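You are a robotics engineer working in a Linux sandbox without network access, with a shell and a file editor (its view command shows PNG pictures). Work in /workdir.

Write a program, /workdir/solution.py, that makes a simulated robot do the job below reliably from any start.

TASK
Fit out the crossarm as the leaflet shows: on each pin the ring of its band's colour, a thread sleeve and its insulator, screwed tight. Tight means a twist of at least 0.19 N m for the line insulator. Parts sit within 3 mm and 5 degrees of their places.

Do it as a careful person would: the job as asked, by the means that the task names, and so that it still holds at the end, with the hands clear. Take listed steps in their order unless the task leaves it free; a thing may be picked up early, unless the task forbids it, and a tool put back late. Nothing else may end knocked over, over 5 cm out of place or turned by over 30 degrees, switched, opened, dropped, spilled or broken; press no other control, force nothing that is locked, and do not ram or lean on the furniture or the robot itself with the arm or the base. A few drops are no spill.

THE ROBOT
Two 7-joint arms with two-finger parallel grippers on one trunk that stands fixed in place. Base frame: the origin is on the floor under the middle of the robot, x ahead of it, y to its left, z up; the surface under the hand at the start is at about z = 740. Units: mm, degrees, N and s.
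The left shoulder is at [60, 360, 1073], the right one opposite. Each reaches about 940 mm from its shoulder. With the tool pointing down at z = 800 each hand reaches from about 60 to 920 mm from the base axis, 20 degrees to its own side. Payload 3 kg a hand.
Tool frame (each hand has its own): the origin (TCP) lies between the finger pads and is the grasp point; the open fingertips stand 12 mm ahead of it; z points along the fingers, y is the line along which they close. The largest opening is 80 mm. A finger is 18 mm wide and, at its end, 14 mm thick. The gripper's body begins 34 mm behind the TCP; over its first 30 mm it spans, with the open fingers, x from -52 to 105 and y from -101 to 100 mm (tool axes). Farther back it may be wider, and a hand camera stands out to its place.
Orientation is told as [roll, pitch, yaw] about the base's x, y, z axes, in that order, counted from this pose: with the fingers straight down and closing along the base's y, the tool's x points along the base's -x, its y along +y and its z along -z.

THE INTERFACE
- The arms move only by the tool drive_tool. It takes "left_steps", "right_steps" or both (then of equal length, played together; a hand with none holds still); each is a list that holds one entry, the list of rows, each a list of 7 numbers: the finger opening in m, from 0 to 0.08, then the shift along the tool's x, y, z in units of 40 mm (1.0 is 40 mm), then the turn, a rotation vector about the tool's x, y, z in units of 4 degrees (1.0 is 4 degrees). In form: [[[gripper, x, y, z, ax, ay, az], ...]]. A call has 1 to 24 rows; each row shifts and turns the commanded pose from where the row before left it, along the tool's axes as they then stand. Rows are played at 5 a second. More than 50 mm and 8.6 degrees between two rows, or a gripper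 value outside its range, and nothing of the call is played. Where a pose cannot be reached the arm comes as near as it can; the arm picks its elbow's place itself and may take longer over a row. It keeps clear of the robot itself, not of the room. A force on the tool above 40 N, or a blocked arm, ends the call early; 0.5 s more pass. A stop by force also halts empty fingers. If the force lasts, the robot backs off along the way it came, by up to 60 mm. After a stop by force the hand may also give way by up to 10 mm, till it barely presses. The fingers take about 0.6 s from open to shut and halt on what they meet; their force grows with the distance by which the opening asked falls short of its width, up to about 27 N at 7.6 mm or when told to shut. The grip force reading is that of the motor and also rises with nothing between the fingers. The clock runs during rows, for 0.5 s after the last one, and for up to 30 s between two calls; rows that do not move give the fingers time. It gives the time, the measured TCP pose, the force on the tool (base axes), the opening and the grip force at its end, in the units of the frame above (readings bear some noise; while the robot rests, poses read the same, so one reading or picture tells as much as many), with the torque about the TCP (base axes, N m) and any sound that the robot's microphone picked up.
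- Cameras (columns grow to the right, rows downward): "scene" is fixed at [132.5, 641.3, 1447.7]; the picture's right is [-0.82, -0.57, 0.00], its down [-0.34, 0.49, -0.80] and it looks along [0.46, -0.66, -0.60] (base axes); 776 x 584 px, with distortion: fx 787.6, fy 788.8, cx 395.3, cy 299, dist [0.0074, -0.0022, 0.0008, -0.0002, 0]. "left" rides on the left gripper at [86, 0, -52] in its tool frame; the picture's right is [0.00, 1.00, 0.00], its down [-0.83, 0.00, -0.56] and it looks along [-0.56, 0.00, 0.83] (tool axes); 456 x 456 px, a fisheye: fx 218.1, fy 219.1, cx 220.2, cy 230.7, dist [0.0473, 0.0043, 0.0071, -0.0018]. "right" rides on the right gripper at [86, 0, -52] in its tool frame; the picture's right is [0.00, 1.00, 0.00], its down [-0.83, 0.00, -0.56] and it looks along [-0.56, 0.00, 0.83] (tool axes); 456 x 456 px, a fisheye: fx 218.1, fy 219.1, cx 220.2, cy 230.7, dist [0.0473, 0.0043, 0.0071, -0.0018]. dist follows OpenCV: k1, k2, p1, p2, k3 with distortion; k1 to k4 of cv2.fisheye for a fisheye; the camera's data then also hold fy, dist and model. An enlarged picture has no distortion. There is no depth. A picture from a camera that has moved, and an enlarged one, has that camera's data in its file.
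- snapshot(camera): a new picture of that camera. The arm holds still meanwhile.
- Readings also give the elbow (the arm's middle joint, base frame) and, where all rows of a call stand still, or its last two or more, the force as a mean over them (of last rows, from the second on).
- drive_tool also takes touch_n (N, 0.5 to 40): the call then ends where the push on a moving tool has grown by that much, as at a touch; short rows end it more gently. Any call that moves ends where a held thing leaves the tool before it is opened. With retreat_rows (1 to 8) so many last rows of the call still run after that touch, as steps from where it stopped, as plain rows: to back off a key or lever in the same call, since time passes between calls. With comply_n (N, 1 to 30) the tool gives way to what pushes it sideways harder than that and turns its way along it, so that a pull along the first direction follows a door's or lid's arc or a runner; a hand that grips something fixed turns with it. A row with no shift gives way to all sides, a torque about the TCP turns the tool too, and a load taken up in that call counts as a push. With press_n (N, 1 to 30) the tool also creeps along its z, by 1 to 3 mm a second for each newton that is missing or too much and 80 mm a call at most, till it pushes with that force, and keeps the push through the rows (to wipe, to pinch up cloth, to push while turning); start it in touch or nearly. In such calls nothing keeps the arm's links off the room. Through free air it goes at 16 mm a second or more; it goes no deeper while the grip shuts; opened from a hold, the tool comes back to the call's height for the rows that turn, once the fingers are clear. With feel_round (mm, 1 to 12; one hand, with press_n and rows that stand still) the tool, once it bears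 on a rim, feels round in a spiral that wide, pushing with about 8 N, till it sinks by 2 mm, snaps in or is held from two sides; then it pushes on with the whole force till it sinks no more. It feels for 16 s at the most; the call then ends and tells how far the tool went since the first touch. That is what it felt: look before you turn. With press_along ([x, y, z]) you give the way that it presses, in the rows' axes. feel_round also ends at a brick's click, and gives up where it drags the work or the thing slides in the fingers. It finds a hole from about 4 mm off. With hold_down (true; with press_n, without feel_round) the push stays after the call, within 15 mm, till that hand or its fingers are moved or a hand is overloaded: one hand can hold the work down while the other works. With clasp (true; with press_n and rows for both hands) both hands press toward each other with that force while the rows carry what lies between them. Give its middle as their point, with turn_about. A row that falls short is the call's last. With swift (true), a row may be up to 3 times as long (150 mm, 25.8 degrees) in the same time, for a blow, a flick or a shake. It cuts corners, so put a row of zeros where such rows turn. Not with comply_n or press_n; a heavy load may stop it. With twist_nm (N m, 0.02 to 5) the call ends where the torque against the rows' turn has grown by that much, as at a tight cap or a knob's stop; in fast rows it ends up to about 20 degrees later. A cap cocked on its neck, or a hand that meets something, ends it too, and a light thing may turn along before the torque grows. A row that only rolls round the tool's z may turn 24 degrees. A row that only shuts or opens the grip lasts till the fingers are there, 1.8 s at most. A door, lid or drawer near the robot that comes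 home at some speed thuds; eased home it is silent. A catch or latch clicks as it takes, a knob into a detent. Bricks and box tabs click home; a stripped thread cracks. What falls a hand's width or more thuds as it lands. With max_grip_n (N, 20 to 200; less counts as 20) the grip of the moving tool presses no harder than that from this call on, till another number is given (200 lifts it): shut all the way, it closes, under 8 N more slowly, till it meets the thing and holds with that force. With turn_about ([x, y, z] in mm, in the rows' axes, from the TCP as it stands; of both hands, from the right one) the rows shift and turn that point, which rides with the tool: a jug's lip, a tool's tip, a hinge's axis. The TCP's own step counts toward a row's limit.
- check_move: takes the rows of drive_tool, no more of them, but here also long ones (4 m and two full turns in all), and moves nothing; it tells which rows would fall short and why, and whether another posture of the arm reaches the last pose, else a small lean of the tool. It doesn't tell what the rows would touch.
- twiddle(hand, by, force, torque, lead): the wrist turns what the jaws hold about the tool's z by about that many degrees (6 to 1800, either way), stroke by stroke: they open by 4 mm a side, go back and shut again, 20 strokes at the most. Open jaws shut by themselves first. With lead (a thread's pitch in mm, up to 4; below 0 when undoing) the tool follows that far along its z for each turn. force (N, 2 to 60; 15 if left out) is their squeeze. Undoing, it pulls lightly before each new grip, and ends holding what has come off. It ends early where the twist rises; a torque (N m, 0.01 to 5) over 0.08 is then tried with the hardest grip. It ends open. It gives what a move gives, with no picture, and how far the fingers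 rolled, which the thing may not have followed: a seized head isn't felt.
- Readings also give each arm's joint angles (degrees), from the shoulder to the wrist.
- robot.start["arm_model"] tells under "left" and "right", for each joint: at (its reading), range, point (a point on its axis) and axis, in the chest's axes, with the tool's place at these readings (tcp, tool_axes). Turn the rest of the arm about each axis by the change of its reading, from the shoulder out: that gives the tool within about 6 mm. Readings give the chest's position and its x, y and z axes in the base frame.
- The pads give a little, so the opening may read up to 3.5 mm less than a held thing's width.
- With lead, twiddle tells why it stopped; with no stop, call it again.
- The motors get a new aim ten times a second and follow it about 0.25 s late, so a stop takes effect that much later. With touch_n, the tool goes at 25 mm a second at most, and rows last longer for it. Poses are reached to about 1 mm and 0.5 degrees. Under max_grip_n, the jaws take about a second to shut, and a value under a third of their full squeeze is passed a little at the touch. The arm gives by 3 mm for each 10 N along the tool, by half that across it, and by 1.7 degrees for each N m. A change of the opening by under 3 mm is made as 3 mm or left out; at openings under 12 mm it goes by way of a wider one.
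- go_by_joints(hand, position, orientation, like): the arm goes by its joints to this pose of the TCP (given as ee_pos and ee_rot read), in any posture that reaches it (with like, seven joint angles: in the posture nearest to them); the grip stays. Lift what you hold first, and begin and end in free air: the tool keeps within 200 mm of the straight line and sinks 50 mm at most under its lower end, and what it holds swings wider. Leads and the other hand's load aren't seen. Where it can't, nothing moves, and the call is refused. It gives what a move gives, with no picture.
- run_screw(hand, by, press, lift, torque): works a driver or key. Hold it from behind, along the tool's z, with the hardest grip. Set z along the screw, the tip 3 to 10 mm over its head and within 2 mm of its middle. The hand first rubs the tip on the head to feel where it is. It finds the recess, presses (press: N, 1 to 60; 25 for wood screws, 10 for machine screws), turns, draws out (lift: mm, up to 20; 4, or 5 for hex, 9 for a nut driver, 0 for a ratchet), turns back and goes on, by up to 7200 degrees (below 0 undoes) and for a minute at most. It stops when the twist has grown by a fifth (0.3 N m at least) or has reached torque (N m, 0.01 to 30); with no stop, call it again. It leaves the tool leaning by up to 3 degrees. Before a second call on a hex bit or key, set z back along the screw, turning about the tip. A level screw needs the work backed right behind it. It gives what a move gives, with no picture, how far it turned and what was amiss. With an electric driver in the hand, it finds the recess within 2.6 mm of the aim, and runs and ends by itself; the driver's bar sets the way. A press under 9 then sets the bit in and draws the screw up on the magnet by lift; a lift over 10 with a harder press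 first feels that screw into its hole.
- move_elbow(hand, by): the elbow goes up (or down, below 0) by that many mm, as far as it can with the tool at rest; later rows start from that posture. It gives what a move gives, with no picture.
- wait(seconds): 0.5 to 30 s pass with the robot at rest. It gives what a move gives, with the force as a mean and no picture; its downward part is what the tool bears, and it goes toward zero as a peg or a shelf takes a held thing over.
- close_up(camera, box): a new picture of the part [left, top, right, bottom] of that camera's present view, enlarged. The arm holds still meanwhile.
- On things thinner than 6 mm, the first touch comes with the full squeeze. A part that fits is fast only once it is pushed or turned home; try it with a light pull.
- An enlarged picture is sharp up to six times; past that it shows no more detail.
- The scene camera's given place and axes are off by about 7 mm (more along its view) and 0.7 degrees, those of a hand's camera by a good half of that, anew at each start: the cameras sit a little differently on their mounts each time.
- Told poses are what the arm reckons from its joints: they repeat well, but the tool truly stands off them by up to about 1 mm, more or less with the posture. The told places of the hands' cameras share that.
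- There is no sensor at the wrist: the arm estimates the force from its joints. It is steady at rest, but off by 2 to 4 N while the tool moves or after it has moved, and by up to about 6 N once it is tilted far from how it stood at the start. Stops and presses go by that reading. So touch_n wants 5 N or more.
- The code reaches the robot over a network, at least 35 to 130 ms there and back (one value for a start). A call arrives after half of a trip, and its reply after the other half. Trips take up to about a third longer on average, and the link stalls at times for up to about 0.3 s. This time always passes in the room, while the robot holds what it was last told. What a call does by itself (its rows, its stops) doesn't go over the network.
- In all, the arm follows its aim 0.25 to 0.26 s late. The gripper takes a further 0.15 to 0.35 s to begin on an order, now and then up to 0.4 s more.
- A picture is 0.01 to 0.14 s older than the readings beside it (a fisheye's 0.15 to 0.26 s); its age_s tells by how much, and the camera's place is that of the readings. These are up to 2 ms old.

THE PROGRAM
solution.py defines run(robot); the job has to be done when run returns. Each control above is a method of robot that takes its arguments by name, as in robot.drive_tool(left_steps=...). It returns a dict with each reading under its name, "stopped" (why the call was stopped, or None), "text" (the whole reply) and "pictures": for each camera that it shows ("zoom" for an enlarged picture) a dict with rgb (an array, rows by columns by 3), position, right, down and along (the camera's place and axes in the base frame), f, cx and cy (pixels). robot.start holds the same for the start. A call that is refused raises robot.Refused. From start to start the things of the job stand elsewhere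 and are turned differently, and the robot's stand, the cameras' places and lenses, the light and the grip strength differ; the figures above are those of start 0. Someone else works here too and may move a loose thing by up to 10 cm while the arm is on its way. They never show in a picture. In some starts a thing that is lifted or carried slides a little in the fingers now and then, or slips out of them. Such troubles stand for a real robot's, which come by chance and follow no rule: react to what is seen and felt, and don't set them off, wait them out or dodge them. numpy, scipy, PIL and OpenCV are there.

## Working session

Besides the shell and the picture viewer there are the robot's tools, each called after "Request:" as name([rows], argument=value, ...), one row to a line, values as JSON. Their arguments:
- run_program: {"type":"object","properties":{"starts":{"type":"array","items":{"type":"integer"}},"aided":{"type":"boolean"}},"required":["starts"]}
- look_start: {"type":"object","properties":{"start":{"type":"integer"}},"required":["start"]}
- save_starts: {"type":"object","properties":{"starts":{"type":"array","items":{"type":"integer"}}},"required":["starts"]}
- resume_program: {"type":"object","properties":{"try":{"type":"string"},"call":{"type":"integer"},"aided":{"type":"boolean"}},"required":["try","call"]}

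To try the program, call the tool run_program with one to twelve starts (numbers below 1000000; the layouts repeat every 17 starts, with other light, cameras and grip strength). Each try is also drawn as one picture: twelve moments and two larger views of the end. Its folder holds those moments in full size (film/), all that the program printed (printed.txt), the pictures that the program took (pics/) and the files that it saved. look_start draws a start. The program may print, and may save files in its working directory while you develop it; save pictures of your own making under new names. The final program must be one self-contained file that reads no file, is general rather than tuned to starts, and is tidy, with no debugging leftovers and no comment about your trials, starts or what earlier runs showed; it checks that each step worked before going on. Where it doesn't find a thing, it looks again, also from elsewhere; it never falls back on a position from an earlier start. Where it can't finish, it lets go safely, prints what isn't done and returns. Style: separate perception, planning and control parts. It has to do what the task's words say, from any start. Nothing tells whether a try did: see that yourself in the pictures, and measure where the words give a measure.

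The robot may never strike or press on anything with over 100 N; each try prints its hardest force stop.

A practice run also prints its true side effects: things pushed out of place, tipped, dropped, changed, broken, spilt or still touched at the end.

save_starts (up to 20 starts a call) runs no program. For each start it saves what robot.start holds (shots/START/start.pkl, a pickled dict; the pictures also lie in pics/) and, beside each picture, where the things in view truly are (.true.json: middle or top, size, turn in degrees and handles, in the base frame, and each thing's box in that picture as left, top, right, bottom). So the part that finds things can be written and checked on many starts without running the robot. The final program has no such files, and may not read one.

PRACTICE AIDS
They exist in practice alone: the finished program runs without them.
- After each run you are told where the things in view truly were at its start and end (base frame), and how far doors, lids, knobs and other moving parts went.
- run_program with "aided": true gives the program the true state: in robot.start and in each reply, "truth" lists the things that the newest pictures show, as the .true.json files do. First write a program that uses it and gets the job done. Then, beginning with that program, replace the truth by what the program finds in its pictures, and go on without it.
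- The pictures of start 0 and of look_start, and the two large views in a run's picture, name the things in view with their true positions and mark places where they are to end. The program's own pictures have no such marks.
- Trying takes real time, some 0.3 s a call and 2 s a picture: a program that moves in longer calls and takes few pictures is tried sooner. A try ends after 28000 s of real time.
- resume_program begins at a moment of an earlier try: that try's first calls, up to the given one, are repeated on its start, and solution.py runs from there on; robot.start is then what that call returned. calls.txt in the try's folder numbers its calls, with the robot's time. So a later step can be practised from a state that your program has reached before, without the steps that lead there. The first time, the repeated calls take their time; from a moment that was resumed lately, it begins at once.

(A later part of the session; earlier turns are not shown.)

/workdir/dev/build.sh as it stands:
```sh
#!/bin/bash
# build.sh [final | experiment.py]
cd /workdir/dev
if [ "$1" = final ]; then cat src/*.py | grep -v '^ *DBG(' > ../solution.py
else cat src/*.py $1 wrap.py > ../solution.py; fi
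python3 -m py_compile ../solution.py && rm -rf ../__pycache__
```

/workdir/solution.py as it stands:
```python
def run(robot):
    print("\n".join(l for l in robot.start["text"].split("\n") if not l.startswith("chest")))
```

```bash
cd /workdir/dev; cat src/d_plan.py
```

```text
# ============================================================================
# Planning
# ============================================================================

SIDE = {"left": 1, "right": -1}
SHOULDER = {hand: np.array([60.0, 360.0 * side, 1073.0]) for hand, side in SIDE.items()}
WRIST_BEHIND, WRIST_ASIDE, WRIST_RADIUS = 207.0, 88.0, 62.0
UPPER_ARM, FOREARM, FOREARM_KINK = 327.0, 393.0, 12.0
WRIST_REACH, REACH_COSTS = (200, 290, 665, 700), (6, 0, 0, 2)
WRIST_BENDS, BEND_COSTS = (-35, -5), (3, 0)     # bent back any farther, the arm swings its elbow down instead
PARKING_PLACE = {hand: np.array([450.0, 540.0 * side, 1100.0]) for hand, side in SIDE.items()}
PARKING_POSTURE = np.array([-25.0, -20, 0, 138, 0, 62, -25])
COLUMN_CLEARANCE, PARKED_CLEARANCE = 220.0, 300.0   # of a hand's flange from either arm's foot, and from the other hand
ROLL_MIDDLE, ROLL_HALF_RANGE = 45.0, 145.0

# The first height is preferred: a sleeve is best held below its top rim, which can catch on a pad.
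GRIP_HEIGHTS = {"ring": (8,), "sleeve": (17.5, 30), "insulator": (67,)}
STRAIGHT_SIDE = {"ring": (4, 12), "sleeve": (4, 25), "insulator": (63, 70)}     # heights at which pads hold
PITCHES = (0, 10, -10, 20, -20, 30, -30, 40, 50)
RELEASE_Z = {"ring": PIN_STEP - 15, "sleeve": SEAT_Z["sleeve"], "insulator": SEAT_Z["insulator"] + THREAD_LENGTH}
ABOVE_PIN = PIN_TOP + 14
ABOVE_PARTS = TABLE_Z + HEIGHT["insulator"] + 12
ABOVE_ALL = TABLE_Z + LEAFLET_HEIGHT + 25


def tool_pose(point, yaw, lean=np.zeros(3)):
    """The tool pointing down, turned by yaw, then leaned by a level rotation vector."""
    return Pose(np.array(point, float),
                Rotation.from_rotvec(lean, degrees=True).as_matrix() @ turn(UP, yaw) @ TOOL_DOWN)


def pitched(pose, degrees):
    """The tool swung about the line on which it closes; above 0 its camera rises."""
    return Pose(pose.origin, pose.axes @ turn([0, 1, 0], degrees))


def middle_yaw(hand, point):
    """The yaw at which the wrist's last joint is in the middle of its range."""
    return bearing(point - SHOULDER[hand]) - SIDE[hand] * ROLL_MIDDLE


def lean_and_yaw(hand, pose):
    lean = shortest_turn(-UP, pose.axis)
    middle = middle_yaw(hand, pose.origin)
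    yaw = middle + wrap(bearing(-lean.T @ pose.axes[:, 0]) - middle)
    return Rotation.from_matrix(lean).as_rotvec(degrees=True), yaw


def swing(hand, start, goal, roll=None):
    """Lean and yaw at both ends of a move, so that the wrist rolls the way round that its joint allows."""
    (lean0, yaw0), (lean1, yaw1) = lean_and_yaw(hand, start), lean_and_yaw(hand, goal)
    if roll is not None:
        by_joint = bearing(start.origin - SHOULDER[hand]) + SIDE[hand] * roll
        yaw0 = by_joint + wrap(yaw0 - by_joint)
    if abs(wrap(yaw1 - yaw0)) < 5:
        yaw1 = yaw0 + wrap(yaw1 - yaw0)
    return np.r_[lean0, yaw0], np.r_[lean1, yaw1]


def between(start, goal, angles, shares):
    """Poses at these shares of the way from start to goal; angles is their swing."""
    turns = [angles[0] + share * (angles[1] - angles[0]) for share in shares]
    return [tool_pose(start.origin + share * (goal.origin - start.origin), turned[3], turned[:3])
            for share, turned in zip(shares, turns)]


def wrist_of(hand, pose):
    flange = pose.origin - WRIST_BEHIND * pose.axis
    inward = SHOULDER[hand] - flange
    return flange + WRIST_ASIDE * unit(inward - (inward @ pose.axis) * pose.axis)


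def wrist_bend(reach, pose):
    """By how many degrees the tool points below the forearm's line; reach leads from the shoulder to the wrist."""
    length, ahead = np.linalg.norm(reach), unit(reach)
    below = unit(ahead * ahead[2] - UP)
    slope = np.degrees(np.arccos((length ** 2 + FOREARM ** 2 - UPPER_ARM ** 2) / (2 * length * FOREARM)))
    return wrap(np.degrees(np.arctan2(pose.axis @ below, pose.axis @ ahead)) - slope - FOREARM_KINK)


def crowds_robot(hand, pose):
    x, y, _ = pose.origin - WRIST_BEHIND * pose.axis
    keep_off = [(shoulder, COLUMN_CLEARANCE) for shoulder in SHOULDER.values()]
    keep_off += [(place, PARKED_CLEARANCE) for other, place in PARKING_PLACE.items() if other != hand]
    return any(np.hypot(x - place[0], y - place[1]) < clearance for place, clearance in keep_off)


def strain(hand, pose):
    """A cost that grows as a pose nears the arm's limits, and is infinite beyond them."""
    reach = wrist_of(hand, pose) - SHOULDER[hand]
    stretch = np.linalg.norm(reach)
    if not WRIST_REACH[0] < stretch < WRIST_REACH[-1] or crowds_robot(hand, pose):
        return np.inf
    (lean, yaw), bend = lean_and_yaw(hand, pose), wrist_bend(reach, pose)
    roll, lean = abs(yaw - middle_yaw(hand, pose.origin)) / ROLL_HALF_RANGE, np.linalg.norm(lean)
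    if roll > 1 or lean > 100 or bend < WRIST_BENDS[0]:
        return np.inf
    return (roll ** 4 + roll / 4 + lean / 15 + (lean / 45) ** 2
            + np.interp(stretch, WRIST_REACH, REACH_COSTS) + np.interp(bend, WRIST_BENDS, BEND_COSTS))


def box_surface(low, high, spacing):
    counts = np.ceil((np.array(high) - low) / spacing).astype(int) + 1
    points = np.stack(np.meshgrid(*map(np.linspace, low, high, counts)), -1).reshape(-1, 3)
    return points[np.any(np.isclose(points, low) | np.isclose(points, high), axis=1)]


@lru_cache(maxsize=None)
def hand_points(opening, spacing=8):
    return np.vstack([box_surface(*box, spacing) for box in BODY_BOXES + finger_boxes(opening)])


WRIST_POINTS = lathe([(WRIST_RADIUS * np.cos(a), -WRIST_RADIUS * np.sin(a)) for a in np.linspace(0, 1.5, 9)], 30)


def arm_points(hand, pose, opening):
    """Points on the hand, the wrist and the end of the forearm."""
    wrist = wrist_of(hand, pose)
    joints = [wrist + along * unit(SHOULDER[hand] - wrist) for along in (0, 70, 140)]
    return np.vstack([pose.apply(hand_points(round(opening)))] + [WRIST_POINTS + joint for joint in joints])


class Terrain:
    """The top of all that is on the table, as a map of heights."""
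    CORNER, CELL, CELLS = np.array([100.0, -800.0]), 1.25, np.array([800, 1280])
    MARGIN_COSTS = ((20, 0.0), (12.5, 0.7), (7.5, 2.0), (5, 4.0), (2.5, 10.0))

    def __init__(self, pieces):
        self.heights = np.full(self.CELLS, TABLE_Z, np.float32)
        for piece in sorted(pieces, key=lambda piece: piece[:, 2].max()):
            footprint = cv2.convexHull(self._cells(piece)[:, ::-1].copy())
            cv2.fillConvexPoly(self.heights, footprint, float(piece[:, 2].max()))
        self._grown = {}

    def _cells(self, points):
        return np.clip(np.round((points[:, :2] - self.CORNER) / self.CELL), 0, self.CELLS - 1).astype(np.int32)

    def headroom(self, points, margin):
        """How far the points stay above everything that lies within the margin beside them."""
        if margin not in self._grown:
            size = 2 * int(margin / self.CELL) + 1
            self._grown[margin] = cv2.dilate(self.heights, np.ones((size, size), np.uint8))
        return (points[:, 2] - self._grown[margin][tuple(self._cells(points).T)]).min()

    def tightness(self, points):
        """A cost that grows as the points come near to things, and is infinite where they touch."""
        return next((cost for margin, cost in self.MARGIN_COSTS if self.headroom(points, margin) > 3), np.inf)

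    @cached_property
    def _distances(self):
        return cv2.distanceTransform((self.heights <= TABLE_Z).astype(np.uint8), cv2.DIST_L2, 5) * self.CELL

    def room(self, points):
        """How far the points stay from everything, as seen from above."""
        return self._distances[tuple(self._cells(points).T)].min()

    def open_spots(self, bar):
        """Places between the robot and the crossarm; those with most room and near the middle first."""
        spots = level_grid(np.arange(370, bar.origin[0] - 60, 10.0), np.arange(-400, 401, 10.0), TABLE_Z)
        score = np.minimum(self._distances[tuple(self._cells(spots.reshape(-1, 3)).T)], 150).reshape(spots.shape[:2])
        score = (score > 55) * (score + 100 - 0.3 * np.abs(spots[..., 1]))
        found = []
        while len(found) < 8 and score.max() > 0:
            found.append(spots[np.unravel_index(score.argmax(), score.shape)])
            score[np.linalg.norm(spots - found[-1], axis=-1) < 70] = 0
        return found


def over(start, goal, height):
    """Up to a height, across, and down to the goal."""
    height = max(height, goal.origin[2])
    return ([start.at_height(height)] * bool(start.origin[2] < height - 3) + [goal.at_height(height)]
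            + [goal] * bool(goal.origin[2] < height - 1))


def route(hand, start, goal, opening, terrain, held=None):
    """The poses through which the tool gets to a goal, over whatever is in the way. A held part may swing down."""
    height = goal.origin[2]
    for pose in between(start, goal, swing(hand, start, goal), np.linspace(0, 1, 25)):
        points = arm_points(hand, pose, opening)
        if held:
            hanging = np.vstack(SHAPE[held.kind]) + pose.origin - np.linalg.norm(held.pose.origin) * UP
            points = np.vstack([points, hanging, pose.apply(np.vstack(held.pieces()))])
        spare = min(terrain.headroom(points, 12.5) - 12, points[:, 2].min() - ABOVE_PARTS)
        height = max(height, pose.origin[2] - spare)
    return over(start, goal, height)


def unwinding(hand, chain, posture):
    """Postures in short steps from any posture to the parking one: the hand goes up first, then across."""
    def step(share):
        def residuals(angles):
            tool = chain.tool(angles)
            lowest = arm_points(hand, tool, 80)[:, 2].min()
            return np.r_[(tool.origin - place)[:2] / 2, min(lowest - ABOVE_ALL, 0), angles - even]

        even, place = posture + share * (PARKING_POSTURE - posture), start + share * (PARKING_PLACE[hand] - start)
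        return least_squares(residuals, np.clip(even, *chain.limits), bounds=chain.limits, max_nfev=30).x

    start = chain.tool(posture).origin
    size = max(np.abs(PARKING_POSTURE - posture).max() / 30, np.linalg.norm(PARKING_PLACE[hand] - start) / 200)
    return [step(share) for share in np.linspace(0, 1, 2 + int(size))[:-1]]


@dataclass(eq=False)
class Move:
    """A way for one hand to take a part and to let it go: on a pin, or else on the table."""
    hand: str
    part: Part
    grip: Pose
    opening: float
    cost: float = 0.0
    release: Pose = None
    pin: Pin = None

    @cached_property
    def held(self):
        """The part in the tool's frame."""
        return replace(self.part, pose=self.grip.inverse() @ self.part.pose)

    @property
    def by_its_ends(self):
        return abs(self.held.pose.axis[1]) > 0.7

    @property
    def width(self):
        return (HEIGHT if self.by_its_ends else GRIP_WIDTH)[self.part.kind]

    @property
    def manner(self):
        """Moves of the same manner can let the part go in the same ways."""
        return self.hand, *np.round(self.held.pose.axis, 1), *np.round(self.held.middle)

    @property
    def target(self):
        """The part's pose where it is let go."""
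        return self.release @ self.held.pose

    @property
    def above_part(self):
        return self.grip.at_height(max(ABOVE_PARTS + 20, self.grip.origin[2] + 40))

    @property
    def rise(self):
        """How far above its target the part is brought before it is lowered."""
        return UP * (ABOVE_PIN - RELEASE_Z[self.part.kind] if self.pin else ABOVE_PARTS - TABLE_Z)

    @property
    def undone(self):
        """The move that lets the part go where it was taken."""
        return Move(self.hand, self.part, self.grip, self.opening, release=self.grip)

    def is_like(self, other):
        return type(self) is type(other) and self.hand == other.hand and all(
            np.linalg.norm(one.origin - two.origin) < 15 and angle_apart(one, two) < 8
            for one, two in ((self.grip, other.grip), (self.release, other.release)))

    def reach(self, start, terrain):
        return route(self.hand, start, self.above_part, self.opening, terrain) + [self.grip]

    def carry(self, start, terrain):
        return route(self.hand, start, self.release.shifted(self.rise), self.width, terrain, self.held) + [self.release]

    def course(self, start, terrain):
        """All poses that the tool goes through."""
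        return self.reach(start, terrain) + self.carry(self.grip, terrain)


class Drag(Move):
    """A way to draw a part along the table, with a fingertip on its top."""

    def course(self, start, terrain):
        return self.reach(start, terrain) + [self.release]


class Raising(Move):
    """A way to stand a heavy part up with its foot on the table, so that it cannot swing in the fingers."""

    @cached_property
    def arc(self):
        rim = self.part.pose.apply(lathe(PROFILE[self.part.kind][0][:1]))
        pivot, axis = rim[rim[:, 2].argmin()], self.part.pose.axis
        poses = []
        for angle in np.linspace(0, angle_between(axis, UP), 7)[1:]:
            motion = Pose(pivot, turn(unit(np.cross(axis, UP)), angle)) @ Pose(-pivot)
            lowest = motion.apply(np.vstack(self.part.pieces()))[:, 2].min()
            poses.append((motion @ self.grip).shifted((TABLE_Z + 1.5 - lowest) * UP))
        return poses

    def course(self, start, terrain):
        return self.reach(start, terrain) + self.arc


def by_cost(moves):
    return sorted((move for move in moves if move.cost < np.inf), key=lambda move: move.cost)


def touches_body(held):
    points = np.vstack(held.pieces())
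    return any(np.all((points > np.subtract(low, 3)) & (points < np.add(high, 3)), axis=1).any()
               for low, high in BODY_BOXES)


def above_table(pose):
    """The tool raised, if need be, till its fingertips clear the table."""
    fingertips = pose.apply([(x, 0, FINGER_TIP) for x in (-9, 9)])[:, 2].min()
    return pose.shifted(UP * max(TABLE_Z + 3.5 - fingertips, 0))


def effort(move, pose, terrain):
    """The cost of lowering the hand to a pose from above."""
    if terrain.headroom(pose.apply(hand_points(round(move.opening), 30)), 2.5) <= 3:
        return np.inf
    cost = max(strain(move.hand, pose), strain(move.hand, pose.shifted(110 * UP)))
    return cost if cost == np.inf else cost + terrain.tightness(arm_points(move.hand, pose, move.opening))


def opening_for(width):
    return max(width + 16, 1.45 * width)


def grips(part):
    """The usual grips on a part, as (the tool's pose, its opening, a cost)."""
    along, width = bearing(part.pose.axis), GRIP_WIDTH[part.kind]
    yaws = (along, along + 180) if part.lies else np.arange(0, 360, 15)
    places = [(height, yaw, width, 2 * rank) for rank, height in enumerate(GRIP_HEIGHTS[part.kind]) for yaw in yaws]
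    if part.lies and part.kind != "insulator":
        places += [(HEIGHT[part.kind] / 2, along + side, HEIGHT[part.kind], 3) for side in (-90, 90)]
    for (height, yaw, width, cost), pitch in itertools.product(places, PITCHES):
        pose = pitched(tool_pose(part.pose.apply([0, 0, height]), yaw), pitch)
        yield above_table(pose.shifted(at_height(pose.axis, 0) * (0 if part.lies else -12))), opening_for(width), cost


def spread(count, *ranges):
    """So many sets of values, spread evenly over their ranges."""
    return qmc.scale(qmc.Halton(len(ranges), scramble=False).random(count), *zip(*ranges))


def cramped_grips(part):
    """Grips for tight places: leaned any way, barely opened, and with the tips or the edges of the pads."""
    low, high = STRAIGHT_SIDE[part.kind]
    ranges = (0.1, 55), (-360, 360), (low, 2 * high - low), (-6, 6), (0, 12)
    for lean, toward, height, across, deep in spread(3000, *ranges):
        pointing = turn(heading(toward), lean) @ -UP
        closing = unit(np.cross(pointing, part.pose.axis)) * np.copysign(1, toward)
        pose = Pose(part.pose.apply(UP * min(height, high)), np.c_[np.cross(closing, pointing), closing, pointing])
        yield pose @ Pose(np.array([across, 0, -min(deep, 9)])), GRIP_WIDTH[part.kind] + 8, 4 + deep / 8


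def grasps(part, terrain, hands=HANDS, cramped=True):
    """All ways to take a part from the table, the easiest first."""
    def feasible(options):
        moves = (Move(hand, part, *option) for option in options for hand in hands)
        moves = by_cost(replace(move, cost=move.cost + effort(move, move.grip, terrain)) for move in moves)
        return [move for move in moves if not touches_body(move.held)]

    found = feasible(grips(part))
    if cramped and (not found or found[0].cost > 10):
        found += feasible(cramped_grips(part))[:10]
    return by_cost(found)


def grasp_on_pin(hand, pin, kind, height):
    """The way to take hold of a part whose foot is at this height on a pin: from straight above."""
    part = Part(pin.colour_for(kind), Pose(at_height(pin.place(hand), height)))
    grip = tool_pose(part.pose.apply(UP * GRIP_HEIGHTS[kind][0]), middle_yaw(hand, part.middle))
    return Move(hand, part, grip, opening_for(GRIP_WIDTH[kind]))


def ways_out(part, terrain):
    """The shifts by which a part can slide without rolling away, the most promising first."""
    def promise(shift):
        can_be_taken = bool(grasps(replace(part, pose=part.pose.shifted(shift)), terrain, cramped=False))
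        return can_be_taken, min(terrain.room(outline + shift), 20) - shift[0] / 5 + np.linalg.norm(shift) / 25

    along = bearing(part.pose.axis)
    directions = along + np.array([0, -14, 14, 180, 166, 194]) if part.lies else range(0, 360, 30)
    outline = np.vstack(part.pieces()) * [1, 1, 0]
    now = terrain.room(outline)
    shifts = [length * heading(direction) for direction in directions for length in (25, 50)]
    shifts = [shift for shift in shifts
              if min(terrain.room(outline + share * shift) for share in (0.25, 0.5, 0.75, 1)) >= min(now, 2)]
    return sorted(shifts, key=promise, reverse=True)


def drags(bench, part):
    """Ways to draw a part out of a tight place, the easiest first."""
    terrain, points = Terrain(bench.pieces(part)), np.vstack(part.pieces())
    top = points[points[:, 2] > points[:, 2].max() - 0.3].mean(0)
    touches = []
    for lean, toward, yaw, across, finger in spread(1200, (0, 20), (0, 360), (0, 360), (-5, 5), (-1.5, 1.5)):
        pose, opening = tool_pose(top, yaw, lean * heading(toward)), 80 * abs(round(finger))
        pose = pose @ Pose(np.array([across, 47 * round(finger), -FINGER_TIP]))
        moves = (Drag(hand, part, pose, opening, lean / 4 + abs(across) / 4 + opening / 20) for hand in HANDS)
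        touches += [replace(move, cost=move.cost + effort(move, pose, terrain)) for move in moves]
    for shift in ways_out(part, terrain):
        found = by_cost(replace(move, release=move.grip.shifted(shift), cost=move.cost + max(
            effort(move, move.grip.shifted(share * shift), terrain) for share in (0.25, 0.5, 0.75, 1)))
            for move in by_cost(touches)[:60])
        if found:
            return found
    return []


def all_round(pose, point):
    """The pose turned about the upright through a point, in steps."""
    return [Pose(point, turn(UP, yaw)) @ pose.shifted(-point) for yaw in range(0, 360, 15)]


def releases_on_pin(move, pin):
    if move.by_its_ends or move.hand not in pin.seen_by:
        return []
    foot = at_height(pin.place(move.hand), RELEASE_Z[move.part.kind])
    return [(pose, 0) for pose in all_round(Pose(foot) @ move.held.pose.inverse(), foot)]


def releases_on_table(move, spot):
    """The tool's poses at which its part stands or lies at a spot, or nearly so, each with a cost."""
    found = []
    for pitch in range(-40, 56, 5):
        pose = pitched(tool_pose(np.zeros(3), 0), pitch)
        part = replace(move.held, pose=pose @ move.held.pose)
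        tilt = angle_between(part.pose.axis, UP)
        askew = min(abs(tilt - resting_tilt) for resting_tilt in RESTING_TILTS[part.kind])
        if askew < 12:
            lowest = at_height(part.middle, np.vstack(part.pieces())[:, 2].min())
            cost = askew / 3 + 3 * (tilt > 45) + 30 * (tilt > 135)
            found += [(turned, cost) for turned in all_round(above_table(pose.shifted(spot - lowest)), spot)]
    return found


def with_releases(moves, releases, terrain, pin=None):
    """The moves, each continued to the best few of the poses that releases(move) gives."""
    best, found = {}, []
    for move in moves:
        if move.manner not in best:
            costs = [(cost + effort(move, pose, terrain), pose) for pose, cost in releases(move)]
            best[move.manner] = sorted(costs, key=lambda option: option[0])[:6]
        found += [replace(move, cost=move.cost + cost, release=pose, pin=pin) for cost, pose in best[move.manner]]
    return by_cost(found)


def settled(move):
    """The part as it comes to rest when a move lets it go on the table."""
    part = replace(move.part, pose=move.target)
    tilt = min(RESTING_TILTS[part.kind], key=lambda tilt: abs(tilt - angle_between(part.pose.axis, UP)))
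    return replace(part, pose=resting(part.kind, part.middle, tilt, bearing(part.pose.axis)))


def raisings(bench, part):
    terrain, found = Terrain(bench.pieces(part)), []
    for grasp in grasps(part, terrain, cramped=False):
        move = Raising(grasp.hand, part, grasp.grip, grasp.opening)
        move.release = move.arc[-1]
        move.cost = grasp.cost + max(effort(move, pose, terrain) for pose in move.arc)
        if all(terrain.headroom(pose.apply(np.vstack(move.held.pieces())), 5) > 0 for pose in move.arc[1:]):
            found.append(move)
    return by_cost(found)


def direct_moves(bench, part, pin):
    """Moves that take a part onto its pin, or that stand it up if it is an insulator that lies."""
    if part.lies and part.kind == "insulator":
        return raisings(bench, part)
    moves = grasps(part, Terrain(bench.pieces(part)), list(pin.seen_by))
    return with_releases(moves, lambda move: releases_on_pin(move, pin), Terrain(bench.pieces(part, pin)), pin)


def moves_aside(bench, part, pin=None):
    """Moves that take a part to an open spot; with a pin, such that it can go on toward that pin from there."""
    terrain = Terrain(bench.pieces(part))
    moves, rest = grasps(part, terrain), replace(bench, parts=[other for other in bench.parts if other is not part])
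    for spot in Terrain(bench.pieces()).open_spots(bench.bar) if pin is None else terrain.open_spots(bench.bar):
        found, onward = with_releases(moves, lambda move: releases_on_table(move, spot), terrain), {}
        for move in found if pin else ():
            lie = tuple(np.round(move.target.axis * 3))
            if lie not in onward:
                onward[lie] = min((on.cost for on in direct_moves(rest, settled(move), pin)), default=np.inf)
            move.cost += onward[lie]
        if by_cost(found):
            return by_cost(found)
    return []


def ways_to_put_back(bench, move):
    """Moves that get a held part out of the hand: at the place that it came from, or else on open spots."""
    yield move.undone
    terrain = Terrain(bench.pieces())
    for spot in terrain.open_spots(bench.bar):
        yield from with_releases([move.undone], lambda move: releases_on_table(move, spot), terrain)


def neighbours(bench, place, but):
    """The loose parts that the hand could meet while it works at a place, the nearest first."""
    apart = {part: np.linalg.norm((part.middle - place)[:2]) for part in bench.parts if part is not but}
    return sorted((part for part in apart if apart[part] < 190), key=apart.get)


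def ease_of_taking(part, pieces):
    return min((move.cost for move in grasps(part, Terrain(pieces), cramped=False)), default=np.inf)


def hemmed_in_by(bench, pin, part):
    """A loose part that would be hard to take once this part is on the pin; or None."""
    later = replace(pin, mounted=pin.mounted + [part.kind]).pieces()
    for other in neighbours(bench, pin.place(), part):
        pieces = bench.pieces(part, other)
        if ease_of_taking(other, pieces + later) > max(ease_of_taking(other, pieces) + 3, 10):
            return other
    return None


def candidates(bench, pin, kind):
    """The loose parts that suit a pin. Like parts go to their pins in the order in which they stand."""
    colour, along = pin.colour_for(kind), bench.bar.axes[:, 0]
    waiting = [other for other in bench.pins if other.colour_for(kind) == colour and kind not in other.done]
    parts = sorted((part for part in bench.parts if part.colour == colour), key=lambda part: part.middle @ along)
    if len(parts) == len(waiting):
        return np.roll(parts, -waiting.index(pin)).tolist()
    return sorted(parts, key=lambda part: np.linalg.norm(part.middle - pin.place()))


def plans(bench, part, pin):
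    """Lists of moves that bring a part nearer to its pin, the most direct list first."""
    direct = direct_moves(bench, part, pin)
    in_the_way = hemmed_in_by(bench, pin, part) if direct else None
    if in_the_way:
        yield moves_aside(bench, in_the_way)
    yield [move for move in direct if move.cost < 14]
    yield by_cost(direct + moves_aside(bench, part, pin))
    yield moves_aside(bench, part)
    yield drags(bench, part)
    blockers = neighbours(bench, part.middle, part)
    for blocker in sorted(blockers, key=lambda other: ease_of_taking(part, bench.pieces(part, other)) == np.inf):
        yield moves_aside(bench, blocker)


def look_poses(hand, part, near, terrain):
    """Poses from which a hand sees a part well, those most like the pose near first.

    A part that lies is best seen from the side of one of its ends.
    """
    top, found = at_height(part.middle, TABLE_Z + 130 + HEIGHT[part.kind] / 2), []
    for yaw, pitch in itertools.product(range(0, 360, 30), (0, 15, -15, 30)):
        pose = pitched(tool_pose(top - 60 * part.lies * heading(yaw), yaw), pitch)
        pose = pose.shifted(UP * max(12 - terrain.headroom(arm_points(hand, pose, 80), 12.5), 0))
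        camera = pose.apply(CAMERA_IN_TOOL)
        rim = at_height(part.middle, TABLE_Z + 4) + lathe([(RADIUS[part.kind], 0)], 12)
        rays = rim[:, None] + np.linspace(0.05, 0.8, 40)[:, None] * (camera - rim)[:, None]
        blocked = np.mean([terrain.headroom(ray, 0) < 0 for ray in rays])
        sidelong = part.lies * ramp(abs(unit(camera - part.middle) @ part.pose.axis), 0.55, 0.2)
        found.append((strain(hand, pose) + 8 * blocked + 6 * sidelong + angle_apart(pose, near) / 90
                      + (pose.origin[2] - top[2]) / 60, pose))
    return [pose for cost, pose in sorted(found, key=lambda option: option[0]) if cost < np.inf]
```

```bash
cd /workdir/dev; ./build.sh final; wc -l ../solution.py; awk 'length>120' ../solution.py; grep -n "DBG\|TRUE\|_tb\|truth" ../solution.py; python3 -m pyflakes ../solution.py 2>&1 | head; cp ../solution.py final_v4.py; python3 - <<'E'
import ast,re
src=open('/workdir/solution.py').read()
t=ast.parse(src)
names=set()
for n in ast.walk(t):
    if isinstance(n,(ast.FunctionDef,ast.ClassDef)): names.add(n.name)
    if isinstance(n,ast.Name) and isinstance(n.ctx,ast.Store) and n.id.isupper(): names.add(n.id)
for n in sorted(names):
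    if len(re.findall(r'\b'+n+r'\b',src))<2: print('unused',n)
E
```

```text
2062 ../solution.py
python3.13: No module named pyflakes
unused __matmul__
unused run
```

Request:
run_program(starts=[312,313,314,315,316,317,318,319,320,321,322,323], aided=false)

```text
start 312: the program ran to its end; ended at 961 s after 370 calls; force stops 0; side effects: none; picture: runs/078_start312/film.png
truly, at the start (base frame, mm): phase ring middle [461.0, 228.0, 748.0], turned -36.0 degrees; thread sleeve middle [527.0, -18.0, 755.0], turned 86.0 degrees; phase ring middle [735.0, 115.0, 748.0], turned -64.0 degrees; thread sleeve middle [497.0, 155.0, 755.0], turned -163.0 degrees; phase ring middle [715.0, -31.0, 748.0], turned 130.0 degrees; thread sleeve middle [671.0, 108.0, 755.0], turned 87.0 degrees; phase ring middle [577.0, 95.0, 748.0], turned 108.0 degrees; thread sleeve middle [465.0, -260.0, 755.0], turned -39.0 degrees; line insulator middle [727.0, 328.0, 782.0], turned -151.0 degrees; line insulator middle [737.0, -173.0, 782.0], turned -32.0 degrees; line insulator middle [751.0, -337.0, 782.0], turned 77.0 degrees; line insulator middle [736.0, 208.0, 782.0], turned -90.0 degrees
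truly, at the end (base frame, mm): phase ring middle [619.0, 320.0, 806.0], turned -25.0 degrees; phase ring middle [621.0, 120.0, 806.0], turned 39.0 degrees; phase ring middle [621.0, -80.0, 806.0], turned -148.0 degrees; phase ring middle [620.0, -280.0, 806.0], turned 158.0 degrees; line insulator middle [620.0, 320.0, 866.0], turned -148.0 degrees; line insulator middle [620.0, 120.0, 866.0], turned -8.0 degrees; line insulator middle [620.0, -80.0, 866.0], turned 96.0 degrees; line insulator middle [620.0, -280.0, 866.0], turned 165.0 degrees
done

start 313: the program ran to its end; ended at 904 s after 338 calls; force stops 0; side effects: none; picture: runs/078_start313/film.png
truly, at the start (base frame, mm): phase ring middle [476.0, 7.0, 748.0], turned -112.0 degrees; thread sleeve middle [668.0, 218.0, 755.0], turned -163.0 degrees; phase ring middle [709.0, 95.0, 748.0], turned -20.0 degrees; thread sleeve middle [437.0, 195.0, 755.0], turned -33.0 degrees; phase ring middle [552.0, 117.0, 748.0], turned 82.0 degrees; thread sleeve middle [749.0, -82.0, 755.0], turned 28.0 degrees; phase ring middle [544.0, -34.0, 748.0], turned 179.0 degrees; thread sleeve middle [600.0, -407.0, 755.0], turned 27.0 degrees; line insulator middle [686.0, 363.0, 782.0], turned 136.0 degrees; line insulator middle [486.0, -250.0, 782.0], turned -106.0 degrees; line insulator middle [752.0, -392.0, 782.0], turned 154.0 degrees; line insulator middle [755.0, 203.0, 782.0], turned 100.0 degrees
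truly, at the end (base frame, mm): phase ring middle [620.0, 270.0, 806.0], turned -90.0 degrees; phase ring middle [620.0, 69.0, 806.0], turned 66.0 degrees; phase ring middle [619.0, -130.0, 806.0], turned -168.0 degrees; line insulator middle [620.0, 270.0, 866.0], turned 162.0 degrees; line insulator middle [620.0, 70.0, 866.0], turned -79.0 degrees; line insulator middle [620.0, -130.0, 866.0], turned 174.0 degrees; line insulator middle [620.0, -330.0, 866.0], turned 29.0 degrees
done

start 314: the program ran to its end; ended at 919 s after 340 calls; force stops 0; side effects: none; picture: runs/078_start314/film.png
truly, at the start (base frame, mm): phase ring middle [688.0, 150.0, 748.0], turned -165.0 degrees; thread sleeve middle [581.0, 8.0, 755.0], turned -94.0 degrees; phase ring middle [474.0, 161.0, 748.0], turned -84.0 degrees; thread sleeve middle [391.0, -31.0, 755.0], turned -2.0 degrees; phase ring middle [565.0, 411.0, 748.0], turned -41.0 degrees; thread sleeve middle [552.0, -109.0, 755.0], turned -90.0 degrees; phase ring middle [406.0, 55.0, 748.0], turned 23.0 degrees; thread sleeve middle [560.0, 205.0, 755.0], turned 156.0 degrees; line insulator middle [782.0, 498.0, 782.0], turned -89.0 degrees; line insulator middle [715.0, 35.0, 782.0], turned 52.0 degrees; line insulator middle [420.0, -169.0, 782.0], turned 67.0 degrees; line insulator middle [714.0, 246.0, 782.0], turned 177.0 degrees
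truly, at the end (base frame, mm): phase ring middle [620.0, 420.0, 806.0], turned -24.0 degrees; phase ring middle [620.0, 220.0, 806.0], turned -81.0 degrees; phase ring middle [620.0, 20.0, 806.0], turned -111.0 degrees; thread sleeve middle [620.0, -180.0, 867.0], turned -29.0 degrees; phase ring middle [619.0, -180.0, 806.0], turned -2.0 degrees; line insulator middle [620.0, 420.0, 866.0], turned -98.0 degrees; line insulator middle [620.0, 220.0, 866.0], turned 30.0 degrees; line insulator middle [620.0, 20.0, 866.0], turned 95.0 degrees; line insulator middle [620.0, -180.0, 866.0], turned -107.0 degrees
done

start 315: the program ran to its end; ended at 937 s after 345 calls; force stops 0; side effects: none; picture: runs/078_start315/film.png
truly, at the start (base frame, mm): phase ring middle [491.0, -72.0, 748.0], turned -116.0 degrees; thread sleeve middle [752.0, -258.0, 755.0], turned 50.0 degrees; phase ring middle [805.0, -46.0, 748.0], turned 179.0 degrees; thread sleeve middle [610.0, -86.0, 755.0], turned 125.0 degrees; phase ring middle [632.0, 77.0, 748.0], turned 17.0 degrees; thread sleeve middle [566.0, -93.0, 755.0], turned 18.0 degrees; phase ring middle [612.0, -325.0, 748.0], turned 62.0 degrees; thread sleeve middle [711.0, -105.0, 755.0], turned 12.0 degrees; line insulator middle [834.0, 281.0, 782.0], turned -82.0 degrees; line insulator middle [787.0, -163.0, 782.0], turned -11.0 degrees; line insulator middle [737.0, -355.0, 782.0], turned 131.0 degrees; line insulator middle [747.0, 53.0, 782.0], turned 129.0 degrees
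truly, at the end (base frame, mm): phase ring middle [670.0, 270.0, 806.0], turned -104.0 degrees; phase ring middle [670.0, 71.0, 806.0], turned 167.0 degrees; phase ring middle [670.0, -129.0, 806.0], turned 92.0 degrees; thread sleeve middle [670.0, 70.0, 867.0], turned -42.0 degrees; thread sleeve middle [670.0, -130.0, 867.0], turned 71.0 degrees; line insulator middle [670.0, 270.0, 866.0], turned -87.0 degrees; line insulator middle [670.0, 70.0, 866.0], turned 19.0 degrees; line insulator middle [670.0, -130.0, 866.0], turned -180.0 degrees; line insulator middle [670.0, -330.0, 866.0], turned 41.0 degrees
done

start 316: the program ran to its end; ended at 937 s after 359 calls; force stops 1, the hardest at 40 N; side effects: none; picture: runs/078_start316/film.png
truly, at the start (base frame, mm): phase ring middle [501.0, -294.0, 748.0], turned 110.0 degrees; thread sleeve middle [696.0, -4.0, 755.0], turned -70.0 degrees; phase ring middle [653.0, 107.0, 748.0], turned -164.0 degrees; thread sleeve middle [522.0, 233.0, 755.0], turned 61.0 degrees; phase ring middle [680.0, -134.0, 748.0], turned -142.0 degrees; thread sleeve middle [532.0, 101.0, 755.0], turned -125.0 degrees; phase ring middle [450.0, 8.0, 748.0], turned -161.0 degrees; thread sleeve middle [680.0, -330.0, 755.0], turned 10.0 degrees; line insulator middle [442.0, 142.0, 782.0], turned -10.0 degrees; line insulator middle [690.0, -242.0, 782.0], turned 83.0 degrees; line insulator middle [804.0, -375.0, 782.0], turned 29.0 degrees; line insulator middle [704.0, 343.0, 782.0], turned -98.0 degrees
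truly, at the end (base frame, mm): phase ring middle [570.0, 270.0, 806.0], turned 68.0 degrees; phase ring middle [570.0, 70.0, 806.0], turned 154.0 degrees; phase ring middle [570.0, -130.0, 806.0], turned 143.0 degrees; line insulator middle [570.0, 270.0, 866.0], turned -2.0 degrees; line insulator middle [570.0, 70.0, 866.0], turned 129.0 degrees; line insulator middle [570.0, -130.0, 866.0], turned 51.0 degrees; line insulator middle [570.0, -330.0, 866.0], turned 160.0 degrees
setback: the brown insulator is no longer where it was
done

start 317: the program ran to its end; ended at 1239 s after 417 calls; force stops 0; side effects: none; picture: runs/078_start317/film.png
truly, at the start (base frame, mm): phase ring middle [658.0, 18.0, 748.0], turned 101.0 degrees; thread sleeve middle [556.0, -187.0, 755.0], turned 113.0 degrees; phase ring middle [523.0, 67.0, 748.0], turned 101.0 degrees; thread sleeve middle [427.0, -160.0, 755.0], turned 170.0 degrees; phase ring middle [416.0, -28.0, 748.0], turned -132.0 degrees; thread sleeve middle [579.0, -387.0, 755.0], turned 46.0 degrees; phase ring middle [520.0, -110.0, 748.0], turned -52.0 degrees; thread sleeve middle [654.0, -145.0, 755.0], turned -5.0 degrees; line insulator middle [757.0, 332.0, 782.0], turned -75.0 degrees; line insulator middle [719.0, -287.0, 782.0], turned -86.0 degrees; line insulator middle [767.0, -444.0, 782.0], turned 47.0 degrees; line insulator middle [695.0, 226.0, 782.0], turned -94.0 degrees
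truly, at the end (base frame, mm): phase ring middle [620.0, 219.0, 806.0], turned -156.0 degrees; phase ring middle [620.0, 20.0, 806.0], turned 39.0 degrees; phase ring middle [620.0, -180.0, 806.0], turned -160.0 degrees; thread sleeve middle [620.0, -380.0, 867.0], turned 92.0 degrees; phase ring middle [620.0, -380.0, 806.0], turned 13.0 degrees; line insulator middle [620.0, 220.0, 866.0], turned -81.0 degrees; line insulator middle [620.0, 20.0, 866.0], turned -64.0 degrees; line insulator middle [620.0, -180.0, 866.0], turned 62.0 degrees; line insulator middle [620.0, -380.0, 866.0], turned -78.0 degrees
setback: the fingers did not get the sleeve
setback: the insulator is not home yet
done

start 318: the program ran to its end; ended at 834 s after 321 calls; force stops 0; side effects: none; picture: runs/078_start318/film.png
truly, at the start (base frame, mm): phase ring middle [715.0, 82.0, 748.0], turned -48.0 degrees; thread sleeve middle [457.0, 45.0, 755.0], turned -40.0 degrees; phase ring middle [695.0, 149.0, 748.0], turned -8.0 degrees; thread sleeve middle [585.0, 121.0, 755.0], turned 90.0 degrees; phase ring middle [666.0, 479.0, 748.0], turned 1.0 degrees; thread sleeve middle [754.0, 14.0, 755.0], turned 32.0 degrees; phase ring middle [832.0, -244.0, 748.0], turned -111.0 degrees; thread sleeve middle [575.0, 218.0, 755.0], turned -73.0 degrees; line insulator middle [728.0, 332.0, 782.0], turned 8.0 degrees; line insulator middle [727.0, -179.0, 782.0], turned 157.0 degrees; line insulator middle [490.0, -56.0, 782.0], turned 23.0 degrees; line insulator middle [525.0, 423.0, 782.0], turned 173.0 degrees; leaflet middle [910.0, 109.0, 873.0], turned -90.0 degrees
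truly, at the end (base frame, mm): phase ring middle [620.0, 420.0, 806.0], turned -76.0 degrees; phase ring middle [619.0, 220.0, 806.0], turned -59.0 degrees; phase ring middle [620.0, 20.0, 806.0], turned 67.0 degrees; phase ring middle [619.0, -180.0, 806.0], turned 177.0 degrees; line insulator middle [620.0, 420.0, 866.0], turned 24.0 degrees; line insulator middle [620.0, 20.0, 866.0], turned -161.0 degrees; line insulator middle [620.0, 220.0, 866.0], turned 58.0 degrees; line insulator middle [620.0, -180.0, 866.0], turned 175.0 degrees
done

start 319: the program ran to its end; ended at 1020 s after 413 calls; force stops 0; side effects: none; picture: runs/078_start319/film.png
truly, at the start (base frame, mm): phase ring middle [729.0, -64.0, 748.0], turned -51.0 degrees; thread sleeve middle [497.0, 65.0, 755.0], turned -110.0 degrees; phase ring middle [536.0, 403.0, 748.0], turned 43.0 degrees; thread sleeve middle [788.0, -131.0, 755.0], turned -109.0 degrees; phase ring middle [579.0, 180.0, 748.0], turned 160.0 degrees; thread sleeve middle [560.0, 50.0, 755.0], turned 76.0 degrees; phase ring middle [743.0, 22.0, 748.0], turned 37.0 degrees; thread sleeve middle [541.0, 120.0, 755.0], turned -125.0 degrees; line insulator middle [776.0, 492.0, 782.0], turned 6.0 degrees; line insulator middle [379.0, -117.0, 782.0], turned 146.0 degrees; line insulator middle [817.0, -247.0, 782.0], turned 48.0 degrees; line insulator middle [727.0, 241.0, 782.0], turned -91.0 degrees; leaflet middle [896.0, 112.0, 873.0], turned -88.0 degrees
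truly, at the end (base frame, mm): phase ring middle [619.0, 420.0, 806.0], turned 89.0 degrees; phase ring middle [620.0, 219.0, 806.0], turned -29.0 degrees; thread sleeve middle [620.0, -180.0, 867.0], turned -109.0 degrees; phase ring middle [620.0, 20.0, 806.0], turned 60.0 degrees; phase ring middle [619.0, -180.0, 806.0], turned -99.0 degrees; line insulator middle [620.0, 420.0, 866.0], turned 4.0 degrees; line insulator middle [620.0, 220.0, 866.0], turned -161.0 degrees; line insulator middle [620.0, 20.0, 866.0], turned 68.0 degrees; line insulator middle [620.0, -180.0, 866.0], turned -175.0 degrees
setback: the fingers did not get the ring
setback: stopped in row 5 (right hand): the held thing left the tool
done

start 320: the program ran to its end; ended at 963 s after 358 calls; force stops 0; side effects: none; picture: runs/078_start320/film.png
truly, at the start (base frame, mm): phase ring middle [491.0, -17.0, 748.0], turned -85.0 degrees; thread sleeve middle [617.0, 16.0, 755.0], turned -60.0 degrees; phase ring middle [651.0, 167.0, 748.0], turned -72.0 degrees; thread sleeve middle [405.0, 143.0, 755.0], turned 47.0 degrees; phase ring middle [524.0, 166.0, 748.0], turned 56.0 degrees; thread sleeve middle [533.0, 92.0, 755.0], turned -173.0 degrees; phase ring middle [450.0, -131.0, 748.0], turned 40.0 degrees; thread sleeve middle [684.0, 37.0, 755.0], turned -14.0 degrees; line insulator middle [725.0, 434.0, 782.0], turned -54.0 degrees; line insulator middle [680.0, -112.0, 782.0], turned -57.0 degrees; line insulator middle [840.0, -231.0, 782.0], turned -120.0 degrees; line insulator middle [441.0, 351.0, 782.0], turned 106.0 degrees; leaflet middle [867.0, 58.0, 873.0], turned -90.0 degrees
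truly, at the end (base frame, mm): phase ring middle [570.0, 369.0, 806.0], turned -134.0 degrees; phase ring middle [569.0, 170.0, 806.0], turned 25.0 degrees; phase ring middle [569.0, -30.0, 806.0], turned 145.0 degrees; line insulator middle [570.0, 370.0, 866.0], turned -57.0 degrees; line insulator middle [570.0, 170.0, 866.0], turned -35.0 degrees; line insulator middle [570.0, -30.0, 866.0], turned -95.0 degrees; line insulator middle [570.0, -230.0, 866.0], turned -89.0 degrees
done

start 321: the program ran to its end; ended at 940 s after 377 calls; force stops 0; side effects: none; picture: runs/078_start321/film.png
truly, at the start (base frame, mm): phase ring middle [536.0, 34.0, 748.0], turned -81.0 degrees; thread sleeve middle [464.0, 65.0, 755.0], turned 87.0 degrees; phase ring middle [448.0, 225.0, 748.0], turned 50.0 degrees; thread sleeve middle [545.0, 122.0, 755.0], turned 51.0 degrees; phase ring middle [541.0, -79.0, 748.0], turned 31.0 degrees; thread sleeve middle [489.0, -252.0, 755.0], turned -137.0 degrees; phase ring middle [684.0, 28.0, 748.0], turned -1.0 degrees; thread sleeve middle [514.0, -137.0, 755.0], turned -5.0 degrees; line insulator middle [691.0, 338.0, 782.0], turned 145.0 degrees; line insulator middle [749.0, -87.0, 782.0], turned 105.0 degrees; line insulator middle [740.0, -294.0, 782.0], turned -37.0 degrees; line insulator middle [720.0, 112.0, 782.0], turned -79.0 degrees
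truly, at the end (base frame, mm): phase ring middle [620.0, 320.0, 806.0], turned -121.0 degrees; phase ring middle [621.0, 120.0, 806.0], turned 30.0 degrees; phase ring middle [620.0, -81.0, 806.0], turned 83.0 degrees; line insulator middle [620.0, 320.0, 866.0], turned 133.0 degrees; line insulator middle [620.0, 120.0, 866.0], turned 144.0 degrees; line insulator middle [620.0, -80.0, 866.0], turned -2.0 degrees; line insulator middle [620.0, -280.0, 866.0], turned -151.0 degrees
done

start 322: the program ran to its end; ended at 935 s after 345 calls; force stops 0; side effects: none; picture: runs/078_start322/film.png
truly, at the start (base frame, mm): phase ring middle [484.0, -84.0, 748.0], turned 90.0 degrees; thread sleeve middle [710.0, -44.0, 755.0], turned 179.0 degrees; phase ring middle [510.0, 87.0, 748.0], turned -153.0 degrees; thread sleeve middle [682.0, 12.0, 755.0], turned 22.0 degrees; phase ring middle [414.0, 112.0, 748.0], turned 62.0 degrees; thread sleeve middle [455.0, -198.0, 755.0], turned 39.0 degrees; phase ring middle [611.0, -85.0, 748.0], turned 22.0 degrees; thread sleeve middle [665.0, -376.0, 755.0], turned 95.0 degrees; line insulator middle [678.0, 361.0, 782.0], turned 96.0 degrees; line insulator middle [686.0, -241.0, 782.0], turned -149.0 degrees; line insulator middle [339.0, -196.0, 782.0], turned -71.0 degrees; line insulator middle [773.0, 250.0, 782.0], turned -175.0 degrees
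truly, at the end (base frame, mm): phase ring middle [570.0, 271.0, 806.0], turned -151.0 degrees; phase ring middle [570.0, 69.0, 806.0], turned 139.0 degrees; phase ring middle [569.0, -130.0, 806.0], turned 50.0 degrees; phase ring middle [570.0, -330.0, 806.0], turned 72.0 degrees; line insulator middle [570.0, 270.0, 866.0], turned 66.0 degrees; line insulator middle [570.0, -130.0, 866.0], turned -143.0 degrees; line insulator middle [570.0, 70.0, 866.0], turned -33.0 degrees; line insulator middle [570.0, -330.0, 866.0], turned 83.0 degrees
done

start 323: the program ran to its end; ended at 905 s after 338 calls; force stops 0; side effects: none; picture: runs/078_start323/film.png
truly, at the start (base frame, mm): phase ring middle [652.0, -66.0, 748.0], turned -134.0 degrees; thread sleeve middle [633.0, 15.0, 755.0], turned 92.0 degrees; phase ring middle [404.0, 84.0, 748.0], turned 161.0 degrees; thread sleeve middle [528.0, -49.0, 755.0], turned 104.0 degrees; phase ring middle [474.0, 169.0, 748.0], turned 162.0 degrees; thread sleeve middle [453.0, -148.0, 755.0], turned -146.0 degrees; phase ring middle [704.0, -376.0, 748.0], turned 51.0 degrees; thread sleeve middle [537.0, 73.0, 755.0], turned -6.0 degrees; line insulator middle [710.0, 307.0, 782.0], turned -7.0 degrees; line insulator middle [690.0, -166.0, 782.0], turned -138.0 degrees; line insulator middle [422.0, -250.0, 782.0], turned 165.0 degrees; line insulator middle [690.0, 190.0, 782.0], turned -119.0 degrees; leaflet middle [864.0, -30.0, 873.0], turned -90.0 degrees
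truly, at the end (base frame, mm): phase ring middle [570.0, 270.0, 806.0], turned 180.0 degrees; thread sleeve middle [570.0, 70.0, 867.0], turned 18.0 degrees; phase ring middle [570.0, 70.0, 806.0], turned -150.0 degrees; thread sleeve middle [570.0, -131.0, 867.0], turned 178.0 degrees; phase ring middle [569.0, -130.0, 806.0], turned 89.0 degrees; phase ring middle [570.0, -330.0, 806.0], turned 61.0 degrees; thread sleeve middle [570.0, 270.0, 867.0], turned -67.0 degrees; line insulator middle [570.0, 270.0, 866.0], turned -17.0 degrees; line insulator middle [570.0, 70.0, 866.0], turned -84.0 degrees; line insulator middle [570.0, -130.0, 866.0], turned 178.0 degrees; line insulator middle [570.0, -330.0, 866.0], turned -145.0 degrees
done
```

```bash
cd /workdir; cmp solution.py dev/final_v4.py && echo same; ls runs/078_start312 runs/078_start312/film; for d in runs/078_start3*; do echo "== $d: $(wc -l < $d/calls.txt) calls"; cat $d/printed.txt; done; cat dev/cl.py; head -c 1500 runs/078_start316/calls.txt
```

```text
same
runs/078_start312:
calls.txt
film
film.png
pics
printed.txt
solution.py

runs/078_start312/film:
00_0s.png
01_26s.png
02_65s.png
03_90s.png
04_118s.png
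05_164s.png
06_207s.png
07_295s.png
08_368s.png
09_519s.png
10_842s.png
11_961s.png
== runs/078_start312: 370 calls
done
== runs/078_start313: 338 calls
done
== runs/078_start314: 340 calls
done
== runs/078_start315: 345 calls
done
== runs/078_start316: 359 calls
setback: the brown insulator is no longer where it was
done
== runs/078_start317: 417 calls
setback: the fingers did not get the sleeve
setback: the insulator is not home yet
done
== runs/078_start318: 321 calls
done
== runs/078_start319: 413 calls
setback: the fingers did not get the ring
setback: stopped in row 5 (right hand): the held thing left the tool
done
== runs/078_start320: 358 calls
done
== runs/078_start321: 377 calls
done
== runs/078_start322: 345 calls
done
== runs/078_start323: 338 calls
done
import sys
L=[l.split() for l in open('/workdir/runs/%s/calls.txt'%sys.argv[1]) if l[0].isdigit()]
a,b=int(sys.argv[2]),int(sys.argv[3]); t0=0; out=[]
for l in L:
    i,t,n=int(l[0]),float(l[1]),l[3]
    if a<=i<=b:
        s={'drive_tool':'%.1f'%(t-t0),'snapshot':'S','close_up':'Z','check_move':'c','go_by_joints':'J','twiddle':'TW%.0f'%(t-t0)}.get(n,n)
        out.append(('\n[%d %.0fs]'%(i,t) if n=='snapshot' else '')+s)
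    t0=t
print(' '.join(out))
1 2.6 s drive_tool
2 4.6 s drive_tool
3 4.6 s snapshot
4 6.6 s drive_tool
5 6.7 s snapshot
6 8.8 s drive_tool
7 8.9 s snapshot
8 10.9 s drive_tool
9 10.9 s snapshot
10 13.9 s drive_tool
11 15.7 s drive_tool
12 15.7 s snapshot
13 17.7 s drive_tool
14 17.7 s snapshot
15 19.9 s drive_tool
16 20.0 s snapshot
17 21.9 s drive_tool
18 22.0 s snapshot
19 24.8 s drive_tool
20 24.9 s close_up
21 28.4 s drive_tool
22 28.5 s close_up
23 31.9 s drive_tool
24 31.9 s close_up
25 33.9 s drive_tool
26 33.9 s close_up
27 37.5 s drive_tool
28 37.5 s close_up
29 40.9 s drive_tool
30 41.0 s close_up
31 42.9 s drive_tool
32 43.0 s close_up
33 46.5 s drive_tool
34 46.6 s close_up
35 50.0 s drive_tool
36 50.0 s close_up
37 55.8 s drive_tool
38 56.8 s drive_tool
39 59.4 s drive_tool
40 59.4 s close_up
41 63.0 s drive_tool
42 63.0 s close_up
43 66.4 s drive_tool
44 66.5 s close_up
45 68.4 s drive_tool
46 68.5 s close_up
47 72.1 s drive_tool
48 72.1 s close_up
49 75.5 s drive_tool
50 75.5 s close_up
51 77.5 s drive_tool
52 77.6 s close_up
53 81.1 s drive_tool
54 81.2 s close_up
55 84.6 s drive_tool
56 84.6 s close_up
57 88.1 s check_move
58 92.1 s drive_tool
59 92.1 s snapshot
60 92.4 s close_up
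61 93.9 s check_move
62 95.0 s drive_tool
63 98.2 s drive_tool
64 102.8 s drive_tool
65 104.4 s drive_tool
66 109.2 s drive_tool
67 109.2 s close_up
68 110.5 s drive_tool
69 111.5 s drive_tool
70 115.8 s drive_tool
71 117.0 s drive_tool
72 117.9 s drive_tool
73 122.5 s drive_tool
74 123.9 s go_by_joints
75 125.
```

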